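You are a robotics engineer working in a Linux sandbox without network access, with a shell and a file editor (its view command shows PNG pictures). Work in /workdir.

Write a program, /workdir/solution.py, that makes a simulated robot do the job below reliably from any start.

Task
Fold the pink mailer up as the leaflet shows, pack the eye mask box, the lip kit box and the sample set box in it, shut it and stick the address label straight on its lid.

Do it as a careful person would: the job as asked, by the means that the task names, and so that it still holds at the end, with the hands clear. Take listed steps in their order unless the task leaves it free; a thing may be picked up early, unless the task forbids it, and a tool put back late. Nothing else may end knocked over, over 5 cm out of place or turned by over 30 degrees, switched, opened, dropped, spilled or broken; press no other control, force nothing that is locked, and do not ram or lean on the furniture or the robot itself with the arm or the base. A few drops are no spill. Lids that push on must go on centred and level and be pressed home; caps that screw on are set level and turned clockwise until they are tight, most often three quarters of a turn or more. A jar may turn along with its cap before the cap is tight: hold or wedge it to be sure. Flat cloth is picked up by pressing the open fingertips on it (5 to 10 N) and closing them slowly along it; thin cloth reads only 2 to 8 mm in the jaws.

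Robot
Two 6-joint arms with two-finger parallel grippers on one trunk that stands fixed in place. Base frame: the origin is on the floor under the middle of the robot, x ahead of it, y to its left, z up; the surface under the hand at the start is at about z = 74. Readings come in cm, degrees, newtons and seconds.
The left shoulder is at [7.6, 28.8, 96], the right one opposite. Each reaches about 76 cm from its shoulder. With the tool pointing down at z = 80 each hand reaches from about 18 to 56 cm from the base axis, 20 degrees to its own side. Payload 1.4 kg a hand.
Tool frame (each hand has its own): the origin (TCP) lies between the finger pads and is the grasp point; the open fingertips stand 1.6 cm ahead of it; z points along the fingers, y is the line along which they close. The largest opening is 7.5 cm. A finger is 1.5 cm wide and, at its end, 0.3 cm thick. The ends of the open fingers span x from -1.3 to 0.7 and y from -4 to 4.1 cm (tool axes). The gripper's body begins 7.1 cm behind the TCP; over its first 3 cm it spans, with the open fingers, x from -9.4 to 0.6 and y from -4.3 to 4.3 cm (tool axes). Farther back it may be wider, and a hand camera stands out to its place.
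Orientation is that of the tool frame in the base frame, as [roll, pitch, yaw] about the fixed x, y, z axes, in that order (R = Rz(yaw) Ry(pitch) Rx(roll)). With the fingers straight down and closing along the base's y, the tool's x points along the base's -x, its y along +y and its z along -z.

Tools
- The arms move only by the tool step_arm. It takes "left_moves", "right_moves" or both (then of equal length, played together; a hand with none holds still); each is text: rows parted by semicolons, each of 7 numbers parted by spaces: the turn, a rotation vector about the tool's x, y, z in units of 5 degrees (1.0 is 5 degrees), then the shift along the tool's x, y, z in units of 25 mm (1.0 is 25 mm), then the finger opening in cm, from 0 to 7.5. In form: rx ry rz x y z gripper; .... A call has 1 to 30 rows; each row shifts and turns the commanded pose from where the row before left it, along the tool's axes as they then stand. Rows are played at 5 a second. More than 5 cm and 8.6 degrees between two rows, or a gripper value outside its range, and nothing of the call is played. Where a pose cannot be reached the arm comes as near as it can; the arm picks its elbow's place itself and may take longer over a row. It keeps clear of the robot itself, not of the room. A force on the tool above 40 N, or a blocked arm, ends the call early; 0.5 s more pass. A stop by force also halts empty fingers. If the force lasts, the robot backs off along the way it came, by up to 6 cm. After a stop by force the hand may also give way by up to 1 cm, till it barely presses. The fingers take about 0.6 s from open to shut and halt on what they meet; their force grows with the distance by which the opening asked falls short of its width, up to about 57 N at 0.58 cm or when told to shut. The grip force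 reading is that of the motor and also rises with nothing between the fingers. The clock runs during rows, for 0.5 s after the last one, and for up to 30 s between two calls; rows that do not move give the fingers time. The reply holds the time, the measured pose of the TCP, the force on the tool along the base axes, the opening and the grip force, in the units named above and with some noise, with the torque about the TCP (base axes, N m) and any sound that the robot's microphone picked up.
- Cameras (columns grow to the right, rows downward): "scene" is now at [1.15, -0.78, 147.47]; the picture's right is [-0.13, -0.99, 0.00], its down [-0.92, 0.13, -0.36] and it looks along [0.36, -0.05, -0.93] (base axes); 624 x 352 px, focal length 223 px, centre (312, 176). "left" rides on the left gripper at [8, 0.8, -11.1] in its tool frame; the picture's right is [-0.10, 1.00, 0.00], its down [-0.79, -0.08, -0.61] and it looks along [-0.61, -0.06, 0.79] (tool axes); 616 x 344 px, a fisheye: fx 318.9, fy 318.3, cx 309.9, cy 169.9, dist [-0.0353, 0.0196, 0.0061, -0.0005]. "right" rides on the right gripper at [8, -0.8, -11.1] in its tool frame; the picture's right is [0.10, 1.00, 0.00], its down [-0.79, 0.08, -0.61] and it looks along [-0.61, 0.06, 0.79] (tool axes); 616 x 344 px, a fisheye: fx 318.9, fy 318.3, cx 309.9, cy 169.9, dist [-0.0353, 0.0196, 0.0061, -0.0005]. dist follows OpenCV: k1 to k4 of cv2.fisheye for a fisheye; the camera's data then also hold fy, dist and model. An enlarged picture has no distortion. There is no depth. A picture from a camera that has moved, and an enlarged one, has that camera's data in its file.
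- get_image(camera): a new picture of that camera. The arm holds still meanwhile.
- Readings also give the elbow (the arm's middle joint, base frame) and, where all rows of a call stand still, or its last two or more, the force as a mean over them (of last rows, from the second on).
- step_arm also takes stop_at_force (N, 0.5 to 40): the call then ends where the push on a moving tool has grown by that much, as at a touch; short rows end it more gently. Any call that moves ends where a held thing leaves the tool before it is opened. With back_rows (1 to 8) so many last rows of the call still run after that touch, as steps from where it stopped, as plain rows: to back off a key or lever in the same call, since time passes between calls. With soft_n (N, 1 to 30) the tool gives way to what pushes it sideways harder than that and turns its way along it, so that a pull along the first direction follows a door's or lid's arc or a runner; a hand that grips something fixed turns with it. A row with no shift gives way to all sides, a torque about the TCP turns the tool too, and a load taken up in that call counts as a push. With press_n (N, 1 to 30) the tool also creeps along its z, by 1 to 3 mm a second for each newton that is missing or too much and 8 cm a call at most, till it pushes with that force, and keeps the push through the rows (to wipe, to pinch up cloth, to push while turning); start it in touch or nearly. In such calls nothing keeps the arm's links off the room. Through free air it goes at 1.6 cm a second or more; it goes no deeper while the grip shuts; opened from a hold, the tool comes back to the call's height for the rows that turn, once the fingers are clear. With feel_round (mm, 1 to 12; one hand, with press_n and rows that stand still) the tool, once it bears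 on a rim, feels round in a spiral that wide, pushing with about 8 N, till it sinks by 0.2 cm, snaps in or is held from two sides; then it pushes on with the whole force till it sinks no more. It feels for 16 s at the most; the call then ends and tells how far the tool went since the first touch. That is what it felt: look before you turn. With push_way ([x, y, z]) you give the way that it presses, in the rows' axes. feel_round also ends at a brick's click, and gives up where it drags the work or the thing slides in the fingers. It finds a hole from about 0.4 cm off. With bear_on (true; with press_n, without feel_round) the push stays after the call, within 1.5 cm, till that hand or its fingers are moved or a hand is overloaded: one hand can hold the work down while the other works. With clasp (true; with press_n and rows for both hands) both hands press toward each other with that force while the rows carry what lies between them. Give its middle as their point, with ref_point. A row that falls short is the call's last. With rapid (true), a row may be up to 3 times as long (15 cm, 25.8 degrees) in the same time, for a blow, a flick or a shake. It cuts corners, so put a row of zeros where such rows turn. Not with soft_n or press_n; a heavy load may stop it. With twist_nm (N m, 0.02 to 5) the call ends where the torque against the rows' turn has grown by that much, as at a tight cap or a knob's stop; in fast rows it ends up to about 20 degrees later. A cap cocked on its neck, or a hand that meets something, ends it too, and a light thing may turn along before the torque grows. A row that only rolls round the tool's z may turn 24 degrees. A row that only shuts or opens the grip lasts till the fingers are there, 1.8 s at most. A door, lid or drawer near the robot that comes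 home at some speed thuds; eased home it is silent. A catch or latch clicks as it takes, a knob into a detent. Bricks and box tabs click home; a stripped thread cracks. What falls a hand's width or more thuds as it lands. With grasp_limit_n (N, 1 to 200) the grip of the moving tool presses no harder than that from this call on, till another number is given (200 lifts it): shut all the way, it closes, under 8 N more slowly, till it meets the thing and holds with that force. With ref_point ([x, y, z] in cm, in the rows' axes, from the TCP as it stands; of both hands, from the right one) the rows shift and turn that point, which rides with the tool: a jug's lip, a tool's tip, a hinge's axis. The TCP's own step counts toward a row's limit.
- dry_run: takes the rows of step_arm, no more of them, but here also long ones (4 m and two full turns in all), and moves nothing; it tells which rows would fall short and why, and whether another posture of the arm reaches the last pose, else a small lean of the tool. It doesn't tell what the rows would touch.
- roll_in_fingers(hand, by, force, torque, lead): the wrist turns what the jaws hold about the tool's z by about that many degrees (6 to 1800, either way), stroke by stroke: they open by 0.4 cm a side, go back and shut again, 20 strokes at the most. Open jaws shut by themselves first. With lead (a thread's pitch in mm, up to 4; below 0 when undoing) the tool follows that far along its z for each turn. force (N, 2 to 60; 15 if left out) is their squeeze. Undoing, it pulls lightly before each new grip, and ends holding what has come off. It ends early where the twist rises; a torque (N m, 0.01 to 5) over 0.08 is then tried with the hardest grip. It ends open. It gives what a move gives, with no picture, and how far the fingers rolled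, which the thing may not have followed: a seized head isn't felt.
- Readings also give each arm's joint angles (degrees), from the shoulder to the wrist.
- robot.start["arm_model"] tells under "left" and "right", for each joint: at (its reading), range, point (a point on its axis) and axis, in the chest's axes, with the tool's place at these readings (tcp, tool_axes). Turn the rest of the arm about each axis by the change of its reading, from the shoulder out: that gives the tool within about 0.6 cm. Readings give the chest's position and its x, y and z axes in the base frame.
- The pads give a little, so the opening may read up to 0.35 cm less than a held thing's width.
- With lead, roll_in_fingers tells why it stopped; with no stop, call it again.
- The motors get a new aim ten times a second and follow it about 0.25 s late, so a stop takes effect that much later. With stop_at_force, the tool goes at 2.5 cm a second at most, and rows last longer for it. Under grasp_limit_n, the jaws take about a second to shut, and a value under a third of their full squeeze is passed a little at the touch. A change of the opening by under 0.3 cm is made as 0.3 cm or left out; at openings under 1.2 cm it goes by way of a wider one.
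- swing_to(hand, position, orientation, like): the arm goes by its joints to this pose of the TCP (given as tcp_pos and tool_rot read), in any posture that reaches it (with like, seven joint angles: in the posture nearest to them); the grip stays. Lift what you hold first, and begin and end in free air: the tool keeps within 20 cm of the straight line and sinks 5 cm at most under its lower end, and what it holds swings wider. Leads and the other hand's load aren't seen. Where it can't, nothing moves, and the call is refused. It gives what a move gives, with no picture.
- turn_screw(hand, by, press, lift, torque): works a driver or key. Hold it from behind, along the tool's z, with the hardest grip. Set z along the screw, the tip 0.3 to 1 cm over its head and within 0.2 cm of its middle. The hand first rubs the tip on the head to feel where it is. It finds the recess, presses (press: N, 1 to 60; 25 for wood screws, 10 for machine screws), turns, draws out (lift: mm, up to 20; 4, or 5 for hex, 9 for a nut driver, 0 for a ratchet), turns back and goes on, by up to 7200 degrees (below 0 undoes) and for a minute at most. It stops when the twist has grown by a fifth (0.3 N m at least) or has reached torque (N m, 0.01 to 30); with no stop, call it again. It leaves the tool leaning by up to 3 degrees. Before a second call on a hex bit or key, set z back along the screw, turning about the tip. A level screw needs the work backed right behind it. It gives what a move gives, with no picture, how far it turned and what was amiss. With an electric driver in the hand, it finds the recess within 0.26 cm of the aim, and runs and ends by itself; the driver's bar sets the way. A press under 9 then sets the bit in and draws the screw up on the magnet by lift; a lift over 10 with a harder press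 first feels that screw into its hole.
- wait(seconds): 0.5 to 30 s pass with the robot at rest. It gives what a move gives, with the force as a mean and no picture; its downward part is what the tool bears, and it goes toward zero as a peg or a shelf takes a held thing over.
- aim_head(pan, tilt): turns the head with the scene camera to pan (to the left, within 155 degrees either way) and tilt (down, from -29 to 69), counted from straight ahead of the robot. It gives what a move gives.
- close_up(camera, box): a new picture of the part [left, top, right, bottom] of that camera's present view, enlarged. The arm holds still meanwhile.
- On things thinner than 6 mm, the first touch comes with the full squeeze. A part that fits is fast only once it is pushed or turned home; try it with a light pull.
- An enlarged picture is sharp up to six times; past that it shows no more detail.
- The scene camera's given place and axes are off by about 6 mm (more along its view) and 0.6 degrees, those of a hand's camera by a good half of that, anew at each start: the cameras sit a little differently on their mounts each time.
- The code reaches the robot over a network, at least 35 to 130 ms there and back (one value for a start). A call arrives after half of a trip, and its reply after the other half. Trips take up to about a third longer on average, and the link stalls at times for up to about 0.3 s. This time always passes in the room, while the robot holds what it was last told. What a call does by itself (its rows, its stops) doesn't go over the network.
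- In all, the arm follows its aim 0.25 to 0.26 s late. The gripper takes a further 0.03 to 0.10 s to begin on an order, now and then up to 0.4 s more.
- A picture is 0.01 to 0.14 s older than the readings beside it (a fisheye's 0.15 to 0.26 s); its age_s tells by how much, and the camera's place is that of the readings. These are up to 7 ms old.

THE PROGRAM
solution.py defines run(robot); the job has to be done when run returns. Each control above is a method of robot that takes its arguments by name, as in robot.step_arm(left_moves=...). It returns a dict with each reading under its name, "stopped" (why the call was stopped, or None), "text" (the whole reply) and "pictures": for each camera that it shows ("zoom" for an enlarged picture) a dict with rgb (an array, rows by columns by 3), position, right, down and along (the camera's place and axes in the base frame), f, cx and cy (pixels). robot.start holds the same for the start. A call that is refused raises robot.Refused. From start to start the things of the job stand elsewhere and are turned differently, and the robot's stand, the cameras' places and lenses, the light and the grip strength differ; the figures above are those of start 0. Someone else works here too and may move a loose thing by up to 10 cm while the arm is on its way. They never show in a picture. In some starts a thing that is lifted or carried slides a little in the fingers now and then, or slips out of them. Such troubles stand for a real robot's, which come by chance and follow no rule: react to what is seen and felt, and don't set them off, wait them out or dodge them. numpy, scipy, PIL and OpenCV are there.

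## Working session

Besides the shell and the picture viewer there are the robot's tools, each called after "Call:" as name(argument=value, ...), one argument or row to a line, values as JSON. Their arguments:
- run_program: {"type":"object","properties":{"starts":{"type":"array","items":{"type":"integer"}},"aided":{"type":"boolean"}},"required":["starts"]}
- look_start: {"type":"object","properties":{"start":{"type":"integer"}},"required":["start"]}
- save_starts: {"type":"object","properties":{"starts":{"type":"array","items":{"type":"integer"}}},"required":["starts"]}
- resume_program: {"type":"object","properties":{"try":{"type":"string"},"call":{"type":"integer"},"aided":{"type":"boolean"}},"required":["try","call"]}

Start 0 reads:
time_s: 0.0
left_tcp_pos: [32.46, 7.99, 95.67]
left_tool_rot: [-179.4, 0.2, -180.0]
left_contact_force: [0.1, -1.0, 0.1]
left_torque: [0.0, 0.02, 0.0]
left_opening: 7.5
left_gripper_force: 0.1
left_joint angles: [35.3, 23.3, 0.0, 81.6, 74.5, 89.6, 35.3]
left_elbow: [16.2, 22.8, 120.19]
right_tcp_pos: [39.33, -29.74, 95.65]
right_tool_rot: [179.6, -0.8, -179.3]
right_contact_force: [-0.2, 0.6, 0.3]
right_torque: [-0.03, -0.02, 0.03]
right_opening: 7.5
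right_gripper_force: 0.0
right_joint angles: [0.3, 24.3, 0.0, 80.5, 76.1, 89.6, -0.4]
right_elbow: [18.9, -29.89, 120.1]
chest position: [0.02, 0.01, 96.0]
chest axes: [[1.0, 0.0, 0.0], [0.0, 1.0, 0.0], [0.0, 0.0, 1.0]]
head pan, tilt: [-7.7, 68.8]
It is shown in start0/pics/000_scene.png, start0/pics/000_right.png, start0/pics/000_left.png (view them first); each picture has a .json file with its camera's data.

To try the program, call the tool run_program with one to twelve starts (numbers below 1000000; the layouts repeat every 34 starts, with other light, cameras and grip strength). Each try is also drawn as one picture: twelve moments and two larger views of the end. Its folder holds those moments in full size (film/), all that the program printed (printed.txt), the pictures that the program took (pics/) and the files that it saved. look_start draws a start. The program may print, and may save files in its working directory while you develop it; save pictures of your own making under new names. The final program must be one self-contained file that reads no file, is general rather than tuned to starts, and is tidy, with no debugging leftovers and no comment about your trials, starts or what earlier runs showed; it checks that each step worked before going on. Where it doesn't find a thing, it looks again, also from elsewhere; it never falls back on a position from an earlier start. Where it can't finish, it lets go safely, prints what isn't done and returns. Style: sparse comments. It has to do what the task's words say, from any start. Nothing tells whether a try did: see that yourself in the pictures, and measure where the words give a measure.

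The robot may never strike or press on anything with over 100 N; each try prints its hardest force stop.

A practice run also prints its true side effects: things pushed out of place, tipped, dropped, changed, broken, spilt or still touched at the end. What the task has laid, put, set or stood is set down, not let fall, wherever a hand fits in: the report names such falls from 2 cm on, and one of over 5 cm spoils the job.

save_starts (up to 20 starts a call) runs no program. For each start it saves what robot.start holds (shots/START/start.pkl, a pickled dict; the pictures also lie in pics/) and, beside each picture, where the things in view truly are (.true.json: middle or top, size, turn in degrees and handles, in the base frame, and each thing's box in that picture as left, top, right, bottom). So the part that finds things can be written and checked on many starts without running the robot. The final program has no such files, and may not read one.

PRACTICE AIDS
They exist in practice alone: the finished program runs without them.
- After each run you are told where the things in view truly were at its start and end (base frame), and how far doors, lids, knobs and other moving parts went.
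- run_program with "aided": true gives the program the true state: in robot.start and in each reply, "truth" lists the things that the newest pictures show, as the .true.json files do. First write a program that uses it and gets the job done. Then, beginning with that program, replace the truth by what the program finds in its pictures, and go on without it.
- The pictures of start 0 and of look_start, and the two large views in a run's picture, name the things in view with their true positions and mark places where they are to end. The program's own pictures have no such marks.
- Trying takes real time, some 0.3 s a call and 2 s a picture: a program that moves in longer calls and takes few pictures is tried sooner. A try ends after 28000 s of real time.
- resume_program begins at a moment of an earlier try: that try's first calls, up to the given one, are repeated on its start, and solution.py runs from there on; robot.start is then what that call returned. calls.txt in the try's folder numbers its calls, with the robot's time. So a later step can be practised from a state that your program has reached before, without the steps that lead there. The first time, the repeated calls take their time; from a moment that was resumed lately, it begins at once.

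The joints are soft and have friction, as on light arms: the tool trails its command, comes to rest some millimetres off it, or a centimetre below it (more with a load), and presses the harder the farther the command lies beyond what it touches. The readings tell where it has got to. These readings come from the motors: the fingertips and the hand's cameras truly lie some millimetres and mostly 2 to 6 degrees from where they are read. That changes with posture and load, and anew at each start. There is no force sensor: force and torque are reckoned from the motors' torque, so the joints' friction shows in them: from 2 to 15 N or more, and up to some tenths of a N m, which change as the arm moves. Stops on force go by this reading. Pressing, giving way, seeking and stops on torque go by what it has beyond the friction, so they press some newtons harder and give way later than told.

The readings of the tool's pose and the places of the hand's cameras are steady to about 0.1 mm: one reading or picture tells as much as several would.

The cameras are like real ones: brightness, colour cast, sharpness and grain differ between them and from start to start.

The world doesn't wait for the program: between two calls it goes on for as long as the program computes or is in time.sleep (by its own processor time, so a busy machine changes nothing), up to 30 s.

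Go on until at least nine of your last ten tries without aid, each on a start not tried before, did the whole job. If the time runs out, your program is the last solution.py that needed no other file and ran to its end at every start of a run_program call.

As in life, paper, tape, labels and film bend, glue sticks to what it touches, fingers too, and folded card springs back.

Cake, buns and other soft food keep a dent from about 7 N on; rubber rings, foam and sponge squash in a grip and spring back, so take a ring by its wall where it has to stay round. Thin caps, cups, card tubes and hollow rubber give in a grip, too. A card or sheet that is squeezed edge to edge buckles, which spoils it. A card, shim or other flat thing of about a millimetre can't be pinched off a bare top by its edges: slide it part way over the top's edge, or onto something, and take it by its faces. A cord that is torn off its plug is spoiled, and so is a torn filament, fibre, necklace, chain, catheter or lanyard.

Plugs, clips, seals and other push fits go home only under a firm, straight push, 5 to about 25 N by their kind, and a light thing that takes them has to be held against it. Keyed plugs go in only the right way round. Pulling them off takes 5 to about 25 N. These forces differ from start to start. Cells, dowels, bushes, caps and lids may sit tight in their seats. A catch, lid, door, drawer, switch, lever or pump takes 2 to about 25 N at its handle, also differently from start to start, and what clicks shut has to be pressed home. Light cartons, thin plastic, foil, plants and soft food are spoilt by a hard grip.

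```bash
cd /workdir; ls -laR . | head -50; cat start0/pics/*.json; nproc; free -g; python3 -V
```

```text
.:
total 16
drwxr-xr-x  4 agent agent 4096 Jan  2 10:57 .
drwxr-xr-x 22 root  root  4096 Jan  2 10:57 ..
drwxr-xr-x  2 agent agent 4096 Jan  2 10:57 pics
drwxr-xr-x  3 agent agent 4096 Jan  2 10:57 start0

./pics:
total 8
drwxr-xr-x 2 agent agent 4096 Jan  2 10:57 .
drwxr-xr-x 4 agent agent 4096 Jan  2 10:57 ..

./start0:
total 12
drwxr-xr-x 3 agent agent 4096 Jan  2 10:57 .
drwxr-xr-x 4 agent agent 4096 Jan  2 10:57 ..
drwxr-xr-x 2 agent agent 4096 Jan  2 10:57 pics

./start0/pics:
total 904
drwxr-xr-x 2 agent agent   4096 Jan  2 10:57 .
drwxr-xr-x 3 agent agent   4096 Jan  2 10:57 ..
-rw-r--r-- 1 agent agent    272 Jan  1  1970 000_left.json
-rw-r--r-- 1 agent agent 269661 Jan  1  1970 000_left.png
-rw-r--r-- 1 agent agent    272 Jan  1  1970 000_right.json
-rw-r--r-- 1 agent agent 274292 Jan  1  1970 000_right.png
-rw-r--r-- 1 agent agent    194 Jan  1  1970 000_scene.json
-rw-r--r-- 1 agent agent 357121 Jan  1  1970 000_scene.png
{"position": [24.39, 8.94, 106.82], "right": [0.0971, 0.9953, -0.0098], "down": [0.786, -0.0706, 0.6142], "along": [0.6106, -0.0673, -0.7891], "f": 318.9, "cx": 309.9, "cy": 169.9, "fy": 318.3, "dist": [-0.0353, 0.0196, 0.0061, -0.0005], "model": "fisheye", "age_s": 0.17}{"position": [31.44, -30.71, 106.97], "right": [-0.1103, 0.9939, 0.01], "down": [0.7959, 0.0822, 0.5999], "along": [0.5953, 0.0741, -0.8001], "f": 318.9, "cx": 309.9, "cy": 169.9, "fy": 318.3, "dist": [-0.0353, 0.0196, 0.0061, -0.0005], "model": "fisheye", "age_s": 0.182}{"position": [1.15, -0.78, 147.47], "right": [-0.1342, -0.991, 0.0], "down": [-0.9236, 0.1251, -0.3624], "along": [0.3591, -0.0486, -0.932], "f": 223.2, "cx": 312.0, "cy": 176.0, "age_s": 0.087}2
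               total        used        free      shared  buff/cache   available
Mem:               3           0           3           0           0           3
Swap:              0           0           0
Python 3.13.15
```

View /workdir/start0/pics/000_scene.png

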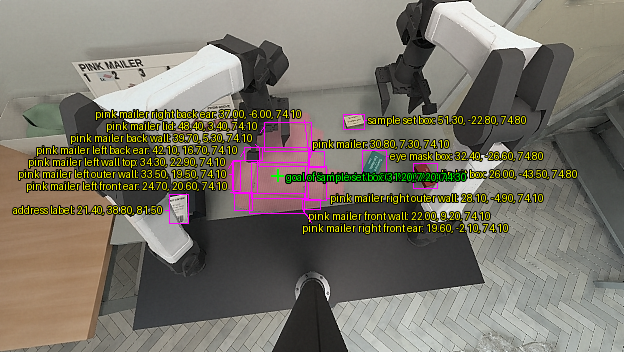

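View /workdir/start0/pics/000_right.png

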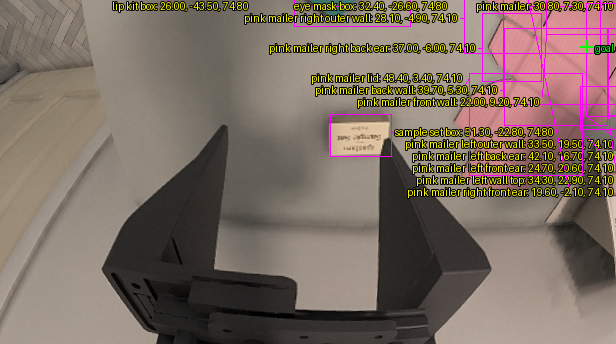

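View /workdir/start0/pics/000_left.png

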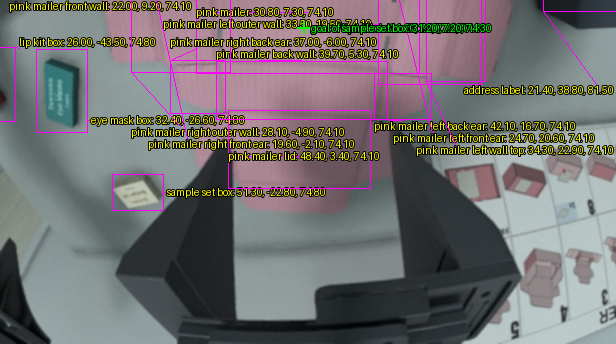

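Call:
save_starts(
  starts=[0,1,2,3,4,5,6,7,8,9,10,11,12,13,14,15,16,17,18,19],
)

```text
shots/0: start.pkl, pics/000_scene.true.json, pics/000_right.true.json, pics/000_left.true.json
shots/1: start.pkl, pics/000_scene.true.json, pics/000_right.true.json, pics/000_left.true.json
shots/2: start.pkl, pics/000_scene.true.json, pics/000_right.true.json, pics/000_left.true.json
shots/3: start.pkl, pics/000_scene.true.json, pics/000_right.true.json, pics/000_left.true.json
shots/4: start.pkl, pics/000_scene.true.json, pics/000_right.true.json, pics/000_left.true.json
shots/5: start.pkl, pics/000_scene.true.json, pics/000_right.true.json, pics/000_left.true.json
shots/6: start.pkl, pics/000_scene.true.json, pics/000_right.true.json, pics/000_left.true.json
shots/7: start.pkl, pics/000_scene.true.json, pics/000_right.true.json, pics/000_left.true.json
shots/8: start.pkl, pics/000_scene.true.json, pics/000_right.true.json, pics/000_left.true.json
shots/9: start.pkl, pics/000_scene.true.json, pics/000_right.true.json, pics/000_left.true.json
shots/10: start.pkl, pics/000_scene.true.json, pics/000_right.true.json, pics/000_left.true.json
shots/11: start.pkl, pics/000_scene.true.json, pics/000_right.true.json, pics/000_left.true.json
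shots/12: start.pkl, pics/000_scene.true.json, pics/000_right.true.json, pics/000_left.true.json
shots/13: start.pkl, pics/000_scene.true.json, pics/000_right.true.json, pics/000_left.true.json
shots/14: start.pkl, pics/000_scene.true.json, pics/000_right.true.json, pics/000_left.true.json
shots/15: start.pkl, pics/000_scene.true.json, pics/000_right.true.json, pics/000_left.true.json
shots/16: start.pkl, pics/000_scene.true.json, pics/000_right.true.json, pics/000_left.true.json
shots/17: start.pkl, pics/000_scene.true.json, pics/000_right.true.json, pics/000_left.true.json
shots/18: start.pkl, pics/000_scene.true.json, pics/000_right.true.json, pics/000_left.true.json
shots/19: start.pkl, pics/000_scene.true.json, pics/000_right.true.json, pics/000_left.true.json
```

Call:
save_starts(
  starts=[20,21,22,23,24,25,26,27,28,29,30,31,32,33],
)

```text
shots/20: start.pkl, pics/000_scene.true.json, pics/000_right.true.json, pics/000_left.true.json
shots/21: start.pkl, pics/000_scene.true.json, pics/000_right.true.json, pics/000_left.true.json
shots/22: start.pkl, pics/000_scene.true.json, pics/000_right.true.json, pics/000_left.true.json
shots/23: start.pkl, pics/000_scene.true.json, pics/000_right.true.json, pics/000_left.true.json
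shots/24: start.pkl, pics/000_scene.true.json, pics/000_right.true.json, pics/000_left.true.json
shots/25: start.pkl, pics/000_scene.true.json, pics/000_right.true.json, pics/000_left.true.json
shots/26: start.pkl, pics/000_scene.true.json, pics/000_right.true.json, pics/000_left.true.json
shots/27: start.pkl, pics/000_scene.true.json, pics/000_right.true.json, pics/000_left.true.json
shots/28: start.pkl, pics/000_scene.true.json, pics/000_right.true.json, pics/000_left.true.json
shots/29: start.pkl, pics/000_scene.true.json, pics/000_right.true.json, pics/000_left.true.json
shots/30: start.pkl, pics/000_scene.true.json, pics/000_right.true.json, pics/000_left.true.json
shots/31: start.pkl, pics/000_scene.true.json, pics/000_right.true.json, pics/000_left.true.json
shots/32: start.pkl, pics/000_scene.true.json, pics/000_right.true.json, pics/000_left.true.json
shots/33: start.pkl, pics/000_scene.true.json, pics/000_right.true.json, pics/000_left.true.json
```

```bash
cd /workdir; ls shots/0 shots/0/pics; cat shots/0/pics/000_scene.true.json; echo; python3 -c "
import pickle
d=pickle.load(open('shots/0/start.pkl','rb'))
for k,v in d.items():
    if k=='pictures':
        for c,p in v.items(): print(c,{a:(b.shape if hasattr(b,'shape') else b) for a,b in p.items()})
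    else: print(k,repr(v))
"; pip list 2>/dev/null
```

```text
shots/0:
pics
start.pkl

shots/0/pics:
000_left.json
000_left.png
000_left.true.json
000_right.json
000_right.png
000_right.true.json
000_scene.json
000_scene.png
000_scene.true.json
{"time_s": 0.0, "things": [{"name": "pink mailer", "centre": [30.8, 7.3, 74.1], "size": [18.6, 11.8, 0.3], "yaw": -103.0, "tilt": 0, "foot_top_z": [74.0, 74.3], "box": [251, 162, 308, 198]}, {"name": "eye mask box", "centre": [32.4, -26.6, 74.8], "size": [9.2, 5.2, 1.6], "yaw": 145.0, "tilt": 0, "foot_top_z": [74.0, 75.6], "box": [362, 150, 386, 178]}, {"name": "pink mailer inside", "top": [31.2, 7.2, 74.3], "size": [14.2, 9.1], "yaw": -103.0}, {"name": "lip kit box", "centre": [26.0, -43.5, 74.8], "size": [8.2, 4.2, 1.7], "yaw": -168.0, "tilt": 0, "foot_top_z": [74.0, 75.7], "box": [413, 163, 437, 188]}, {"name": "sample set box", "centre": [51.3, -22.8, 74.8], "size": [7.0, 4.6, 1.7], "yaw": -83.0, "tilt": 0, "foot_top_z": [74.0, 75.7], "box": [343, 114, 364, 129]}, {"name": "address label", "centre": [21.4, 38.8, 81.5], "size": [7.0, 9.5, 0.0], "yaw": -83.0, "tilt": 0, "foot_top_z": [81.4, 81.6], "box": [169, 194, 188, 223]}, {"name": "pink mailer back wall", "centre": [39.7, 5.3, 74.1], "moves": "turns", "axis": [-0.22, -0.98, 0.0], "pivot": [36.6, 6.0, 74.1], "now": -0.0, "shut_open": [90.0, 0.0], "box": [259, 147, 309, 166]}, {"name": "pink mailer front wall", "centre": [22.0, 9.2, 74.1], "moves": "turns", "axis": [0.22, 0.98, 0.0], "pivot": [25.1, 8.6, 74.1], "now": 0.0, "shut_open": [90.0, 0.0], "box": [249, 193, 304, 213]}, {"name": "pink mailer left outer wall", "centre": [33.5, 19.5, 74.1], "moves": "turns", "axis": [0.98, -0.22, 0.0], "pivot": [32.9, 16.4, 74.1], "now": -0.0, "shut_open": [90.0, 0.0], "box": [233, 160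, 257, 193]}, {"name": "pink mailer right outer wall", "centre": [28.1, -4.9, 74.1], "moves": "turns", "axis": [-0.98, 0.22, 0.0], "pivot": [28.8, -1.8, 74.1], "now": -0.0, "shut_open": [90.0, 0.0], "box": [305, 166, 326, 200]}, {"name": "pink mailer left back ear", "centre": [42.1, 16.7, 74.1], "handles": [[42.1, 18.8, 74.1]], "moves": "turns", "axis": [0.98, -0.22, 0.0], "pivot": [41.7, 14.1, 74.1], "now": 0.0, "shut_open": [90.0, 0.0], "box": [244, 147, 262, 160]}, {"name": "pink mailer right back ear", "centre": [37.0, -6.0, 74.1], "handles": [[36.2, -7.9, 74.1]], "moves": "turns", "axis": [-0.98, 0.22, 0.0], "pivot": [37.8, -3.5, 74.1], "now": 0.0, "shut_open": [90.0, 0.0], "box": [308, 151, 324, 167]}, {"name": "pink mailer left front ear", "centre": [24.7, 20.6, 74.1], "handles": [[25.5, 22.5, 74.1]], "moves": "turns", "axis": [0.98, -0.22, 0.0], "pivot": [23.9, 18.0, 74.1], "now": -0.0, "shut_open": [90.0, 0.0], "box": [234, 192, 252, 210]}, {"name": "pink mailer left wall top", "centre": [34.3, 22.9, 74.1], "moves": "turns", "axis": [0.98, -0.22, 0.0], "pivot": [34.2, 22.5, 74.1], "now": 0.0, "shut_open": [90.0, 0.0], "box": [232, 161, 240, 190]}, {"name": "pink mailer right front ear", "centre": [19.6, -2.1, 74.1], "handles": [[19.5, -4.2, 74.1]], "moves": "turns", "axis": [-0.98, 0.22, 0.0], "pivot": [20.0, 0.5, 74.1], "now": -0.0, "shut_open": [90.0, 0.0], "box": [302, 199, 320, 209]}, {"name": "pink mailer lid", "centre": [48.4, 3.4, 74.1], "moves": "turns", "axis": [-0.22, -0.98, 0.0], "pivot": [42.7, 4.6, 74.1], "now": -0.0, "shut_open": [90.0, 0.0], "box": [264, 122, 311, 151]}]}
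stopped None
text 'time_s: 0.0\nleft_tcp_pos: [32.46, 7.99, 95.67]\nleft_tool_rot: [-179.4, 0.2, -180.0]\nleft_contact_force: [0.1, -1.0, 0.1]\nleft_torque: [0.0, 0.02, 0.0]\nleft_opening: 7.5\nleft_gripper_force: 0.1\nleft_joint angles: [35.3, 23.3, 0.0, 81.6, 74.5, 89.6, 35.3]\nleft_elbow: [16.2, 22.8, 120.19]\nright_tcp_pos: [39.33, -29.74, 95.65]\nright_tool_rot: [179.6, -0.8, -179.3]\nright_contact_force: [-0.2, 0.6, 0.3]\nright_torque: [-0.03, -0.02, 0.03]\nright_opening: 7.5\nright_gripper_force: 0.0\nright_joint angles: [0.3, 24.3, 0.0, 80.5, 76.1, 89.6, -0.4]\nright_elbow: [18.9, -29.89, 120.1]\nchest position: [0.02, 0.01, 96.0]\nchest axes: [[1.0, 0.0, 0.0], [0.0, 1.0, 0.0], [0.0, 0.0, 1.0]]\nhead pan, tilt: [-7.7, 68.8]'
time_s 0.0
left_tcp_pos [32.46, 7.99, 95.67]
left_tool_rot [-179.4, 0.2, -180.0]
left_contact_force [0.1, -1.0, 0.1]
left_torque [0.0, 0.02, 0.0]
left_opening 7.5
left_gripper_force 0.1
left_joint angles [35.3, 23.3, 0.0, 81.6, 74.5, 89.6, 35.3]
left_elbow [16.2, 22.8, 120.19]
right_tcp_pos [39.33, -29.74, 95.65]
right_tool_rot [179.6, -0.8, -179.3]
right_contact_force [-0.2, 0.6, 0.3]
right_torque [-0.03, -0.02, 0.03]
right_opening 7.5
right_gripper_force 0.0
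right_joint angles [0.3, 24.3, 0.0, 80.5, 76.1, 89.6, -0.4]
right_elbow [18.9, -29.89, 120.1]
chest position [0.02, 0.01, 96.0]
chest axes [[1.0, 0.0, 0.0], [0.0, 1.0, 0.0], [0.0, 0.0, 1.0]]
head pan, tilt [-7.7, 68.8]
scene {'position': (3,), 'right': (3,), 'down': (3,), 'along': (3,), 'f': 223.2, 'cx': 312.0, 'cy': 176.0, 'age_s': 0.087, 'rgb': (352, 624, 3)}
right {'position': (3,), 'right': (3,), 'down': (3,), 'along': (3,), 'f': 318.9, 'cx': 309.9, 'cy': 169.9, 'fy': 318.3, 'dist': (4,), 'model': 'fisheye', 'age_s': 0.182, 'rgb': (344, 616, 3)}
left {'position': (3,), 'right': (3,), 'down': (3,), 'along': (3,), 'f': 318.9, 'cx': 309.9, 'cy': 169.9, 'fy': 318.3, 'dist': (4,), 'model': 'fisheye', 'age_s': 0.17, 'rgb': (344, 616, 3)}
arm_model {'left': {'at': [35.34, 23.34, 0.0, 81.62, 74.51, 89.58, 35.33], 'range': [[-148.0, 173.0], [-88.0, 118.0], [0.0, 0.0], [2.0, 175.0], [-88.0, 88.0], [2.0, 178.0], [-118.0, 118.0]], 'point': [[6.0, 30.0, -4.09], [7.63, 28.84, 0.0], [7.63, 28.84, 0.0], [16.16, 22.79, 24.24], [36.73, 8.2, 23.72], [40.01, 5.88, 16.35], [36.8, 8.13, 12.79]], 'axis': [[0.0, 0.0, -1.0], [0.5785, 0.8157, 0.0], [0.0, 0.0, 0.0], [0.5785, 0.8157, 0.0], [0.5785, 0.8157, 0.0], [0.8157, -0.5784, 0.0093], [-0.0034, 0.0113, 0.9999]], 'slides': [False, False, False, False, False, False, False], 'tcp': [32.45, 7.98, -0.33], 'tool_axes': [[-1.0, 0.0002, -0.0034], [0.0002, 0.9999, -0.0113], [0.0034, -0.0113, -0.9999]]}, 'right': {'at': [0.3, 24.32, 0.0, 80.45, 76.07, 89.59, -0.4], 'range': [[-148.0, 173.0], [-88.0, 118.0], [0.0, 0.0], [2.0, 175.0], [-88.0, 88.0], [2.0, 178.0], [-118.0, 118.0]], 'point': [[6.0, -30.0, -4.09], [8.0, -29.99, 0.0], [8.0, -29.99, 0.0], [18.87, -29.93, 24.06], [44.09, -29.8, 23.61], [47.93, -29.78, 16.16], [43.93, -29.77, 12.68]], 'axis':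 [[0.0, 0.0, 1.0], [-0.0053, 1.0, 0.0], [0.0, 0.0, 0.0], [-0.0053, 1.0, 0.0], [-0.0053, 1.0, 0.0], [-0.9999, -0.0053, 0.0147], [-0.0147, 0.0072, -0.9999]], 'slides': [False, False, False, False, False, False, False], 'tcp': [39.34, -29.73, -0.35], 'tool_axes': [[-0.9998, -0.0122, 0.0147], [-0.0121, 0.9999, 0.0073], [-0.0147, 0.0072, -0.9999]]}}
```

```bash
cd /workdir; python3 -c "
import json
for s in range(34):
    names={}
    for c in ['scene','left','right']:
        d=json.load(open(f'shots/{s}/pics/000_{c}.true.json'))
        for t in d['things']: names[t['name']]=t
    def f(n):
        t=names.get(n)
        return 'none' if t is None else f\"{t.get('centre',t.get('top'))} {t['size']} {t['yaw']}\"
    print(s, 'M',f('pink mailer'),'| L',f('address label'))
    print('      E',f('eye mask box'),'| K',f('lip kit box'),'| S',f('sample set box'))
    if s==0: allnames=set(names)
    else:
        for n in names:
            if n not in allnames: print('   NEW',names[n]); allnames.add(n)
"
python3 -c "
import numpy, scipy, cv2, PIL; print(numpy.__version__, scipy.__version__, cv2.__version__, PIL.__version__)"
python3 -c "
from PIL import Image
ims=[Image.open(f'shots/{s}/pics/000_scene.png') for s in range(12)]
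W=Image.new('RGB',(624*3,352*4))
for i,im in enumerate(ims): W.paste(im,(624*(i%3),352*(i//3)))
W.save('m1.png')"
```

```text
0 M [30.8, 7.3, 74.1] [18.6, 11.8, 0.3] -103.0 | L [21.4, 38.8, 81.5] [7.0, 9.5, 0.0] -83.0
      E [32.4, -26.6, 74.8] [9.2, 5.2, 1.6] 145.0 | K [26.0, -43.5, 74.8] [8.2, 4.2, 1.7] -168.0 | S [51.3, -22.8, 74.8] [7.0, 4.6, 1.7] -83.0
1 M [44.4, 11.6, 74.1] [18.6, 11.8, 0.3] -94.0 | L [38.1, 45.4, 81.5] [7.0, 9.5, 0.0] -112.0
      E [35.6, -21.2, 74.8] [9.2, 5.2, 1.6] -5.0 | K [52.6, -33.5, 74.8] [8.2, 4.2, 1.7] 164.0 | S [53.6, -12.2, 74.8] [7.0, 4.6, 1.7] -136.0
   NEW {'name': 'pink mailer right inner wall', 'centre': [42.9, -7.8, 74.1], 'handles': [[42.8, -10.1, 74.1]], 'moves': 'turns', 'axis': [-1.0, 0.08, 0.0], 'pivot': [43.2, -4.7, 74.1], 'now': 0.0, 'shut_open': [90.0, 0.0], 'box': [283, 66, 350, 149]}
   NEW {'name': 'pink mailer left inner wall', 'centre': [45.9, 30.9, 74.1], 'handles': [[46.1, 33.2, 74.1]], 'moves': 'turns', 'axis': [1.0, -0.08, 0.0], 'pivot': [45.7, 27.8, 74.1], 'now': 0.0, 'shut_open': [90.0, 0.0], 'box': [508, 122, 563, 181]}
   NEW {'name': 'pink mailer right wall top', 'centre': [43.2, -4.4, 74.1], 'moves': 'turns', 'axis': [-1.0, 0.08, 0.0], 'pivot': [43.2, -4.0, 74.1], 'now': 0.0, 'shut_open': [90.0, 0.0], 'box': [328, 73, 355, 149]}
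2 M [37.9, -0.3, 74.1] [18.6, 11.8, 0.3] -75.0 | L [47.1, 41.1, 81.5] [7.0, 9.5, 0.0] -82.0
      E [31.5, -22.7, 74.8] [9.2, 5.2, 1.6] -128.0 | K [46.1, -30.5, 74.8] [8.2, 4.2, 1.7] -76.0 | S [66.7, -17.3, 74.8] [7.0, 4.6, 1.7] 161.0
3 M [41.5, 2.6, 74.1] [18.6, 11.8, 0.3] 124.0 | L [29.7, 32.4, 81.5] [7.0, 9.5, 0.0] -87.0
      E [24.2, -31.2, 74.8] [9.2, 5.2, 1.6] 8.0 | K [45.0, -27.3, 74.8] [8.2, 4.2, 1.7] -180.0 | S [55.2, -24.7, 74.8] [7.0, 4.6, 1.7] -53.0
   NEW {'name': 'pink mailer left lid wing', 'centre': [32.3, -16.1, 74.1], 'handles': [[32.6, -18.7, 74.1]], 'moves': 'turns', 'axis': [-0.83, -0.55, 0.0], 'pivot': [31.2, -14.0, 74.1], 'now': 0.0, 'shut_open': [90.0, 0.0], 'box': [316, -11, 389, 68]}
   NEW {'name': 'pink mailer right lid wing', 'centre': [20.7, 1.5, 74.1], 'handles': [[18.4, 2.7, 74.1]], 'moves': 'turns', 'axis': [0.83, 0.55, 0.0], 'pivot': [22.2, -0.4, 74.1], 'now': 0.0, 'shut_open': [90.0, 0.0], 'box': [471, -66, 534, 27]}
   NEW {'name': 'pink mailer tuck flap', 'centre': [19.4, -12.0, 74.1], 'handles': [[17.8, -13.1, 74.1]], 'moves': 'turns', 'axis': [-0.55, 0.83, 0.0], 'pivot': [21.8, -10.4, 74.1], 'now': -0.0, 'shut_open': [90.0, 0.0], 'box': [332, -106, 484, 0]}
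4 M [36.6, -5.0, 74.1] [18.6, 11.8, 0.3] -91.0 | L [39.3, 32.5, 81.5] [7.0, 9.5, 0.0] -111.0
      E [46.0, -43.1, 74.8] [9.2, 5.2, 1.6] -52.0 | K [29.1, -38.5, 74.8] [8.2, 4.2, 1.7] -45.0 | S [51.3, -26.4, 74.8] [7.0, 4.6, 1.7] 76.0
   NEW {'name': 'label feeder', 'centre': [42.6, 31.2, 77.7], 'size': [12.0, 11.8, 7.5], 'yaw': -111.0, 'tilt': 0, 'foot_top_z': [74.0, 81.5], 'box': [571, 181, 656, 276]}
   NEW {'name': 'mailer leaflet', 'centre': [63.4, 36.2, 87.3], 'size': [42.0, 19.3, 26.5], 'yaw': -90.0, 'tilt': 0, 'foot_top_z': [74.0, 100.5], 'box': [443, 221, 666, 445]}
5 M [33.0, -2.2, 74.1] [18.6, 11.8, 0.3] -109.0 | L [30.9, 36.2, 81.5] [7.0, 9.5, 0.0] -103.0
      E [24.2, -36.3, 74.8] [9.2, 5.2, 1.6] 22.0 | K [36.4, -29.7, 74.8] [8.2, 4.2, 1.7] -155.0 | S [53.1, -34.4, 74.8] [7.0, 4.6, 1.7] -57.0
6 M [23.9, 6.5, 74.1] [18.6, 11.8, 0.3] -94.0 | L [30.5, 43.0, 81.5] [7.0, 9.5, 0.0] -116.0
      E [40.1, -33.2, 74.8] [9.2, 5.2, 1.6] -136.0 | K [24.3, -38.7, 74.8] [8.2, 4.2, 1.7] -130.0 | S [33.4, -16.1, 74.8] [7.0, 4.6, 1.7] 48.0
7 M [31.3, 10.9, 74.1] [18.6, 11.8, 0.3] -86.0 | L [39.5, 49.3, 81.5] [7.0, 9.5, 0.0] -55.0
      E [51.9, -9.0, 74.8] [9.2, 5.2, 1.6] -11.0 | K [30.5, -30.5, 74.8] [8.2, 4.2, 1.7] -5.0 | S [45.9, -24.3, 74.8] [7.0, 4.6, 1.7] -78.0
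8 M [46.8, -4.6, 74.1] [18.6, 11.8, 0.3] -7.0 | L [37.2, 43.9, 81.5] [7.0, 9.5, 0.0] -91.0
      E [30.7, -37.2, 74.8] [9.2, 5.2, 1.6] -133.0 | K [44.9, -32.1, 74.8] [8.2, 4.2, 1.7] 125.0 | S [34.8, -22.1, 74.8] [7.0, 4.6, 1.7] 162.0
9 M [43.9, 5.1, 74.1] [18.6, 11.8, 0.3] -77.0 | L [43.5, 49.9, 81.5] [7.0, 9.5, 0.0] -95.0
      E [36.2, -18.3, 74.8] [9.2, 5.2, 1.6] 75.0 | K [49.4, -34.8, 74.8] [8.2, 4.2, 1.7] 86.0 | S [58.5, -29.7, 74.8] [7.0, 4.6, 1.7] 117.0
10 M [34.0, 19.6, 74.1] [18.6, 11.8, 0.3] -98.0 | L [34.7, 56.2, 81.5] [7.0, 9.5, 0.0] -57.0
      E [31.1, -13.4, 74.8] [9.2, 5.2, 1.6] 109.0 | K [32.4, -26.3, 74.8] [8.2, 4.2, 1.7] -60.0 | S [54.7, -2.1, 74.8] [7.0, 4.6, 1.7] 85.0
11 M [31.9, 8.6, 74.1] [18.6, 11.8, 0.3] -102.0 | L [25.1, 46.1, 81.5] [7.0, 9.5, 0.0] -114.0
      E [34.5, -26.2, 74.8] [9.2, 5.2, 1.6] 163.0 | K [38.7, -14.8, 74.8] [8.2, 4.2, 1.7] -117.0 | S [58.5, -19.5, 74.8] [7.0, 4.6, 1.7] -55.0
12 M [38.6, 5.5, 74.1] [18.6, 11.8, 0.3] -127.0 | L [23.9, 45.1, 81.5] [7.0, 9.5, 0.0] -78.0
      E [31.8, -35.0, 74.8] [9.2, 5.2, 1.6] -57.0 | K [45.5, -26.2, 74.8] [8.2, 4.2, 1.7] 126.0 | S [32.3, -23.3, 74.8] [7.0, 4.6, 1.7] -89.0
13 M [41.2, 1.5, 74.1] [18.6, 11.8, 0.3] -96.0 | L [40.5, 35.6, 81.5] [7.0, 9.5, 0.0] -91.0
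      E [37.9, -34.9, 74.8] [9.2, 5.2, 1.6] 92.0 | K [46.6, -30.1, 74.8] [8.2, 4.2, 1.7] 76.0 | S [55.6, -30.7, 74.8] [7.0, 4.6, 1.7] -32.0
14 M [36.2, 5.7, 74.1] [18.6, 11.8, 0.3] -109.0 | L [45.2, 46.8, 81.5] [7.0, 9.5, 0.0] -76.0
      E [32.4, -28.8, 74.8] [9.2, 5.2, 1.6] -92.0 | K [55.9, -35.5, 74.8] [8.2, 4.2, 1.7] -119.0 | S [47.4, -22.1, 74.8] [7.0, 4.6, 1.7] 94.0
15 M [35.6, 5.3, 74.1] [18.6, 11.8, 0.3] -76.0 | L [33.4, 37.5, 81.5] [7.0, 9.5, 0.0] -75.0
      E [36.7, -26.2, 74.8] [9.2, 5.2, 1.6] -53.0 | K [51.4, -26.2, 74.8] [8.2, 4.2, 1.7] 109.0 | S [55.5, -15.7, 74.8] [7.0, 4.6, 1.7] 99.0
16 M [38.5, 1.8, 74.1] [18.6, 11.8, 0.3] -108.0 | L [33.3, 36.9, 81.5] [7.0, 9.5, 0.0] -114.0
      E [42.0, -28.5, 74.8] [9.2, 5.2, 1.6] 6.0 | K [43.9, -38.6, 74.8] [8.2, 4.2, 1.7] -135.0 | S [62.3, -21.2, 74.8] [7.0, 4.6, 1.7] -142.0
17 M [41.2, 6.6, 74.1] [18.6, 11.8, 0.3] -66.0 | L [39.7, 45.8, 81.5] [7.0, 9.5, 0.0] -56.0
      E [37.4, -18.9, 74.8] [9.2, 5.2, 1.6] 92.0 | K [61.9, -13.1, 74.8] [8.2, 4.2, 1.7] -64.0 | S [59.3, -24.1, 74.8] [7.0, 4.6, 1.7] 10.0
18 M [34.5, -5.0, 74.1] [18.6, 11.8, 0.3] -96.0 | L [29.2, 32.2, 81.5] [7.0, 9.5, 0.0] -53.0
      E [49.4, -32.0, 74.8] [9.2, 5.2, 1.6] 175.0 | K [35.8, -50.4, 74.8] [8.2, 4.2, 1.7] 131.0 | S [28.0, -38.1, 74.8] [7.0, 4.6, 1.7] 145.0
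19 M [42.2, 10.4, 74.1] [18.6, 11.8, 0.3] -98.0 | L [39.0, 46.6, 81.5] [7.0, 9.5, 0.0] -83.0
      E [54.5, -14.0, 74.8] [9.2, 5.2, 1.6] 94.0 | K [43.0, -39.3, 74.8] [8.2, 4.2, 1.7] 141.0 | S [35.3, -22.7, 74.8] [7.0, 4.6, 1.7] -170.0
20 M [41.3, 9.6, 74.1] [18.6, 11.8, 0.3] -104.0 | L [47.1, 39.1, 81.5] [7.0, 9.5, 0.0] -87.0
      E [49.4, -19.9, 74.8] [9.2, 5.2, 1.6] -33.0 | K [38.2, -42.9, 74.8] [8.2, 4.2, 1.7] -147.0 | S [53.9, -28.7, 74.8] [7.0, 4.6, 1.7] 179.0
21 M [40.5, -7.6, 74.1] [18.6, 11.8, 0.3] -91.0 | L [47.4, 30.6, 81.5] [7.0, 9.5, 0.0] -76.0
      E [44.8, -42.8, 74.8] [9.2, 5.2, 1.6] -47.0 | K [52.1, -28.2, 74.8] [8.2, 4.2, 1.7] -44.0 | S [62.6, -27.4, 74.8] [7.0, 4.6, 1.7] -10.0
22 M [35.6, 2.3, 74.1] [18.6, 11.8, 0.3] -107.0 | L [40.7, 33.0, 81.5] [7.0, 9.5, 0.0] -60.0
      E [25.6, -27.9, 74.8] [9.2, 5.2, 1.6] -86.0 | K [37.1, -46.8, 74.8] [8.2, 4.2, 1.7] 174.0 | S [37.1, -33.9, 74.8] [7.0, 4.6, 1.7] 27.0
23 M [39.8, 2.9, 74.1] [18.6, 11.8, 0.3] -83.0 | L [29.6, 33.4, 81.5] [7.0, 9.5, 0.0] -54.0
      E [34.4, -30.7, 74.8] [9.2, 5.2, 1.6] -110.0 | K [35.4, -44.8, 74.8] [8.2, 4.2, 1.7] -157.0 | S [49.5, -29.1, 74.8] [7.0, 4.6, 1.7] 48.0
24 M [34.4, 8.7, 74.1] [18.6, 11.8, 0.3] -120.0 | L [34.2, 49.8, 81.5] [7.0, 9.5, 0.0] -67.0
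      E [35.3, -23.8, 74.8] [9.2, 5.2, 1.6] 118.0 | K [30.0, -38.0, 74.8] [8.2, 4.2, 1.7] 23.0 | S [54.1, -21.3, 74.8] [7.0, 4.6, 1.7] 42.0
25 M [37.6, 11.8, 74.1] [18.6, 11.8, 0.3] -115.0 | L [31.8, 45.8, 81.5] [7.0, 9.5, 0.0] -105.0
      E [31.1, -30.2, 74.8] [9.2, 5.2, 1.6] -85.0 | K [62.5, -11.7, 74.8] [8.2, 4.2, 1.7] -166.0 | S [42.3, -23.9, 74.8] [7.0, 4.6, 1.7] -168.0
26 M [39.6, -3.4, 74.1] [18.6, 11.8, 0.3] -104.0 | L [35.0, 40.5, 81.5] [7.0, 9.5, 0.0] -58.0
      E [54.1, -31.5, 74.8] [9.2, 5.2, 1.6] 105.0 | K [41.9, -44.3, 74.8] [8.2, 4.2, 1.7] -42.0 | S [27.4, -35.2, 74.8] [7.0, 4.6, 1.7] -44.0
27 M [38.1, 15.7, 74.1] [18.6, 11.8, 0.3] -99.0 | L [37.4, 50.2, 81.5] [7.0, 9.5, 0.0] -101.0
      E [48.9, -7.0, 74.8] [9.2, 5.2, 1.6] -161.0 | K [31.9, -20.2, 74.8] [8.2, 4.2, 1.7] -113.0 | S [61.5, -25.5, 74.8] [7.0, 4.6, 1.7] 149.0
28 M [37.3, -2.6, 74.1] [18.6, 11.8, 0.3] -146.0 | L [27.3, 39.9, 81.5] [7.0, 9.5, 0.0] -120.0
      E [25.1, -34.1, 74.8] [9.2, 5.2, 1.6] 165.0 | K [43.0, -38.0, 74.8] [8.2, 4.2, 1.7] -53.0 | S [34.6, -33.6, 74.8] [7.0, 4.6, 1.7] -89.0
29 M [28.2, 21.7, 74.1] [18.6, 11.8, 0.3] -104.0 | L [28.1, 56.1, 81.5] [7.0, 9.5, 0.0] -119.0
      E [25.2, -15.1, 74.8] [9.2, 5.2, 1.6] -15.0 | K [52.2, -25.3, 74.8] [8.2, 4.2, 1.7] 41.0 | S [41.1, -11.9, 74.8] [7.0, 4.6, 1.7] -42.0
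30 M [39.9, 2.8, 74.1] [18.6, 11.8, 0.3] -101.0 | L [48.7, 35.8, 81.5] [7.0, 9.5, 0.0] -64.0
      E [63.2, -18.2, 74.8] [9.2, 5.2, 1.6] 13.0 | K [62.4, -37.7, 74.8] [8.2, 4.2, 1.7] 35.0 | S [52.5, -30.5, 74.8] [7.0, 4.6, 1.7] -93.0
31 M [32.4, -6.9, 74.1] [18.6, 11.8, 0.3] -84.0 | L [28.3, 40.9, 81.5] [7.0, 9.5, 0.0] -98.0
      E [27.3, -35.6, 74.8] [9.2, 5.2, 1.6] -41.0 | K [55.2, -40.9, 74.8] [8.2, 4.2, 1.7] -113.0 | S [58.7, -26.2, 74.8] [7.0, 4.6, 1.7] 40.0
32 M [38.5, -10.3, 74.1] [18.6, 11.8, 0.3] 4.0 | L [31.6, 38.2, 81.5] [7.0, 9.5, 0.0] -90.0
      E [30.5, -40.9, 74.8] [9.2, 5.2, 1.6] 5.0 | K [49.1, -29.9, 74.8] [8.2, 4.2, 1.7] -54.0 | S [35.2, -30.5, 74.8] [7.0, 4.6, 1.7] 167.0
33 M [36.3, 11.3, 74.1] [18.6, 11.8, 0.3] -106.0 | L [29.3, 39.5, 81.5] [7.0, 9.5, 0.0] -58.0
      E [59.8, -13.4, 74.8] [9.2, 5.2, 1.6] -96.0 | K [27.4, -38.9, 74.8] [8.2, 4.2, 1.7] -107.0 | S [32.1, -27.4, 74.8] [7.0, 4.6, 1.7] 175.0
2.3.5 1.16.1 4.12.0 12.3.0
```

View /workdir/m1.png

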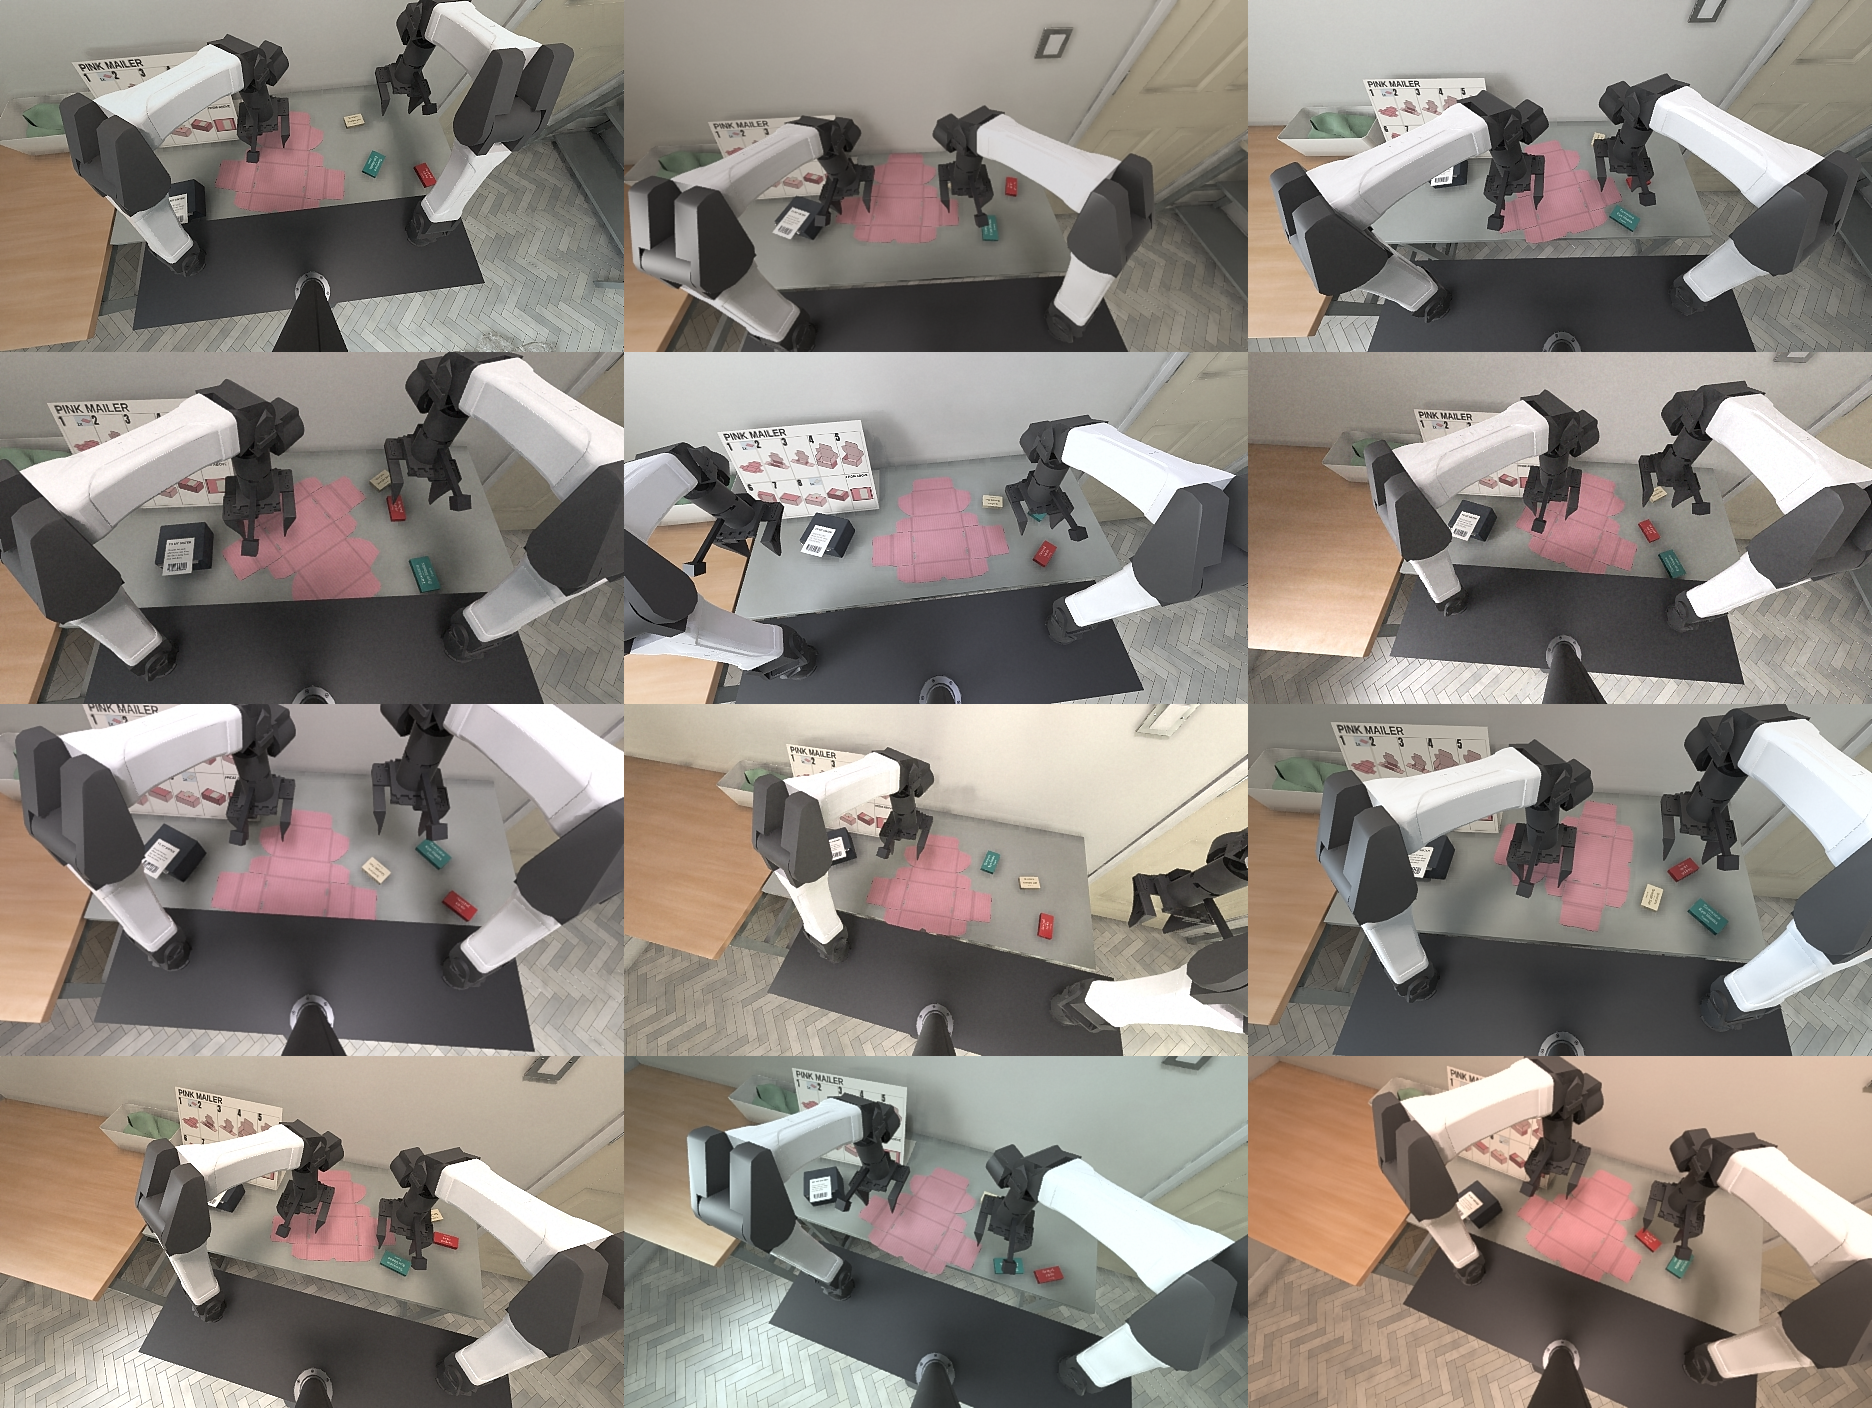

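```bash
cd /workdir; cat > solution.py <<'EOF'
def run(robot):
    for box in ([85,65,265,170],[88,75,180,127],[160,70,258,125],[105,115,195,166],[175,108,265,160],[240,115,395,240],[165,155,240,215]):
        r=robot.close_up(camera="scene", box=box)
        print(r["text"])
    r=robot.aim_head(pan=28, tilt=45)
    print(r["text"])
    print(r["pictures"].keys())
    r=robot.get_image(camera="scene")
    print([a for a in dir(robot)])
EOF
```

```text
(no output)
```

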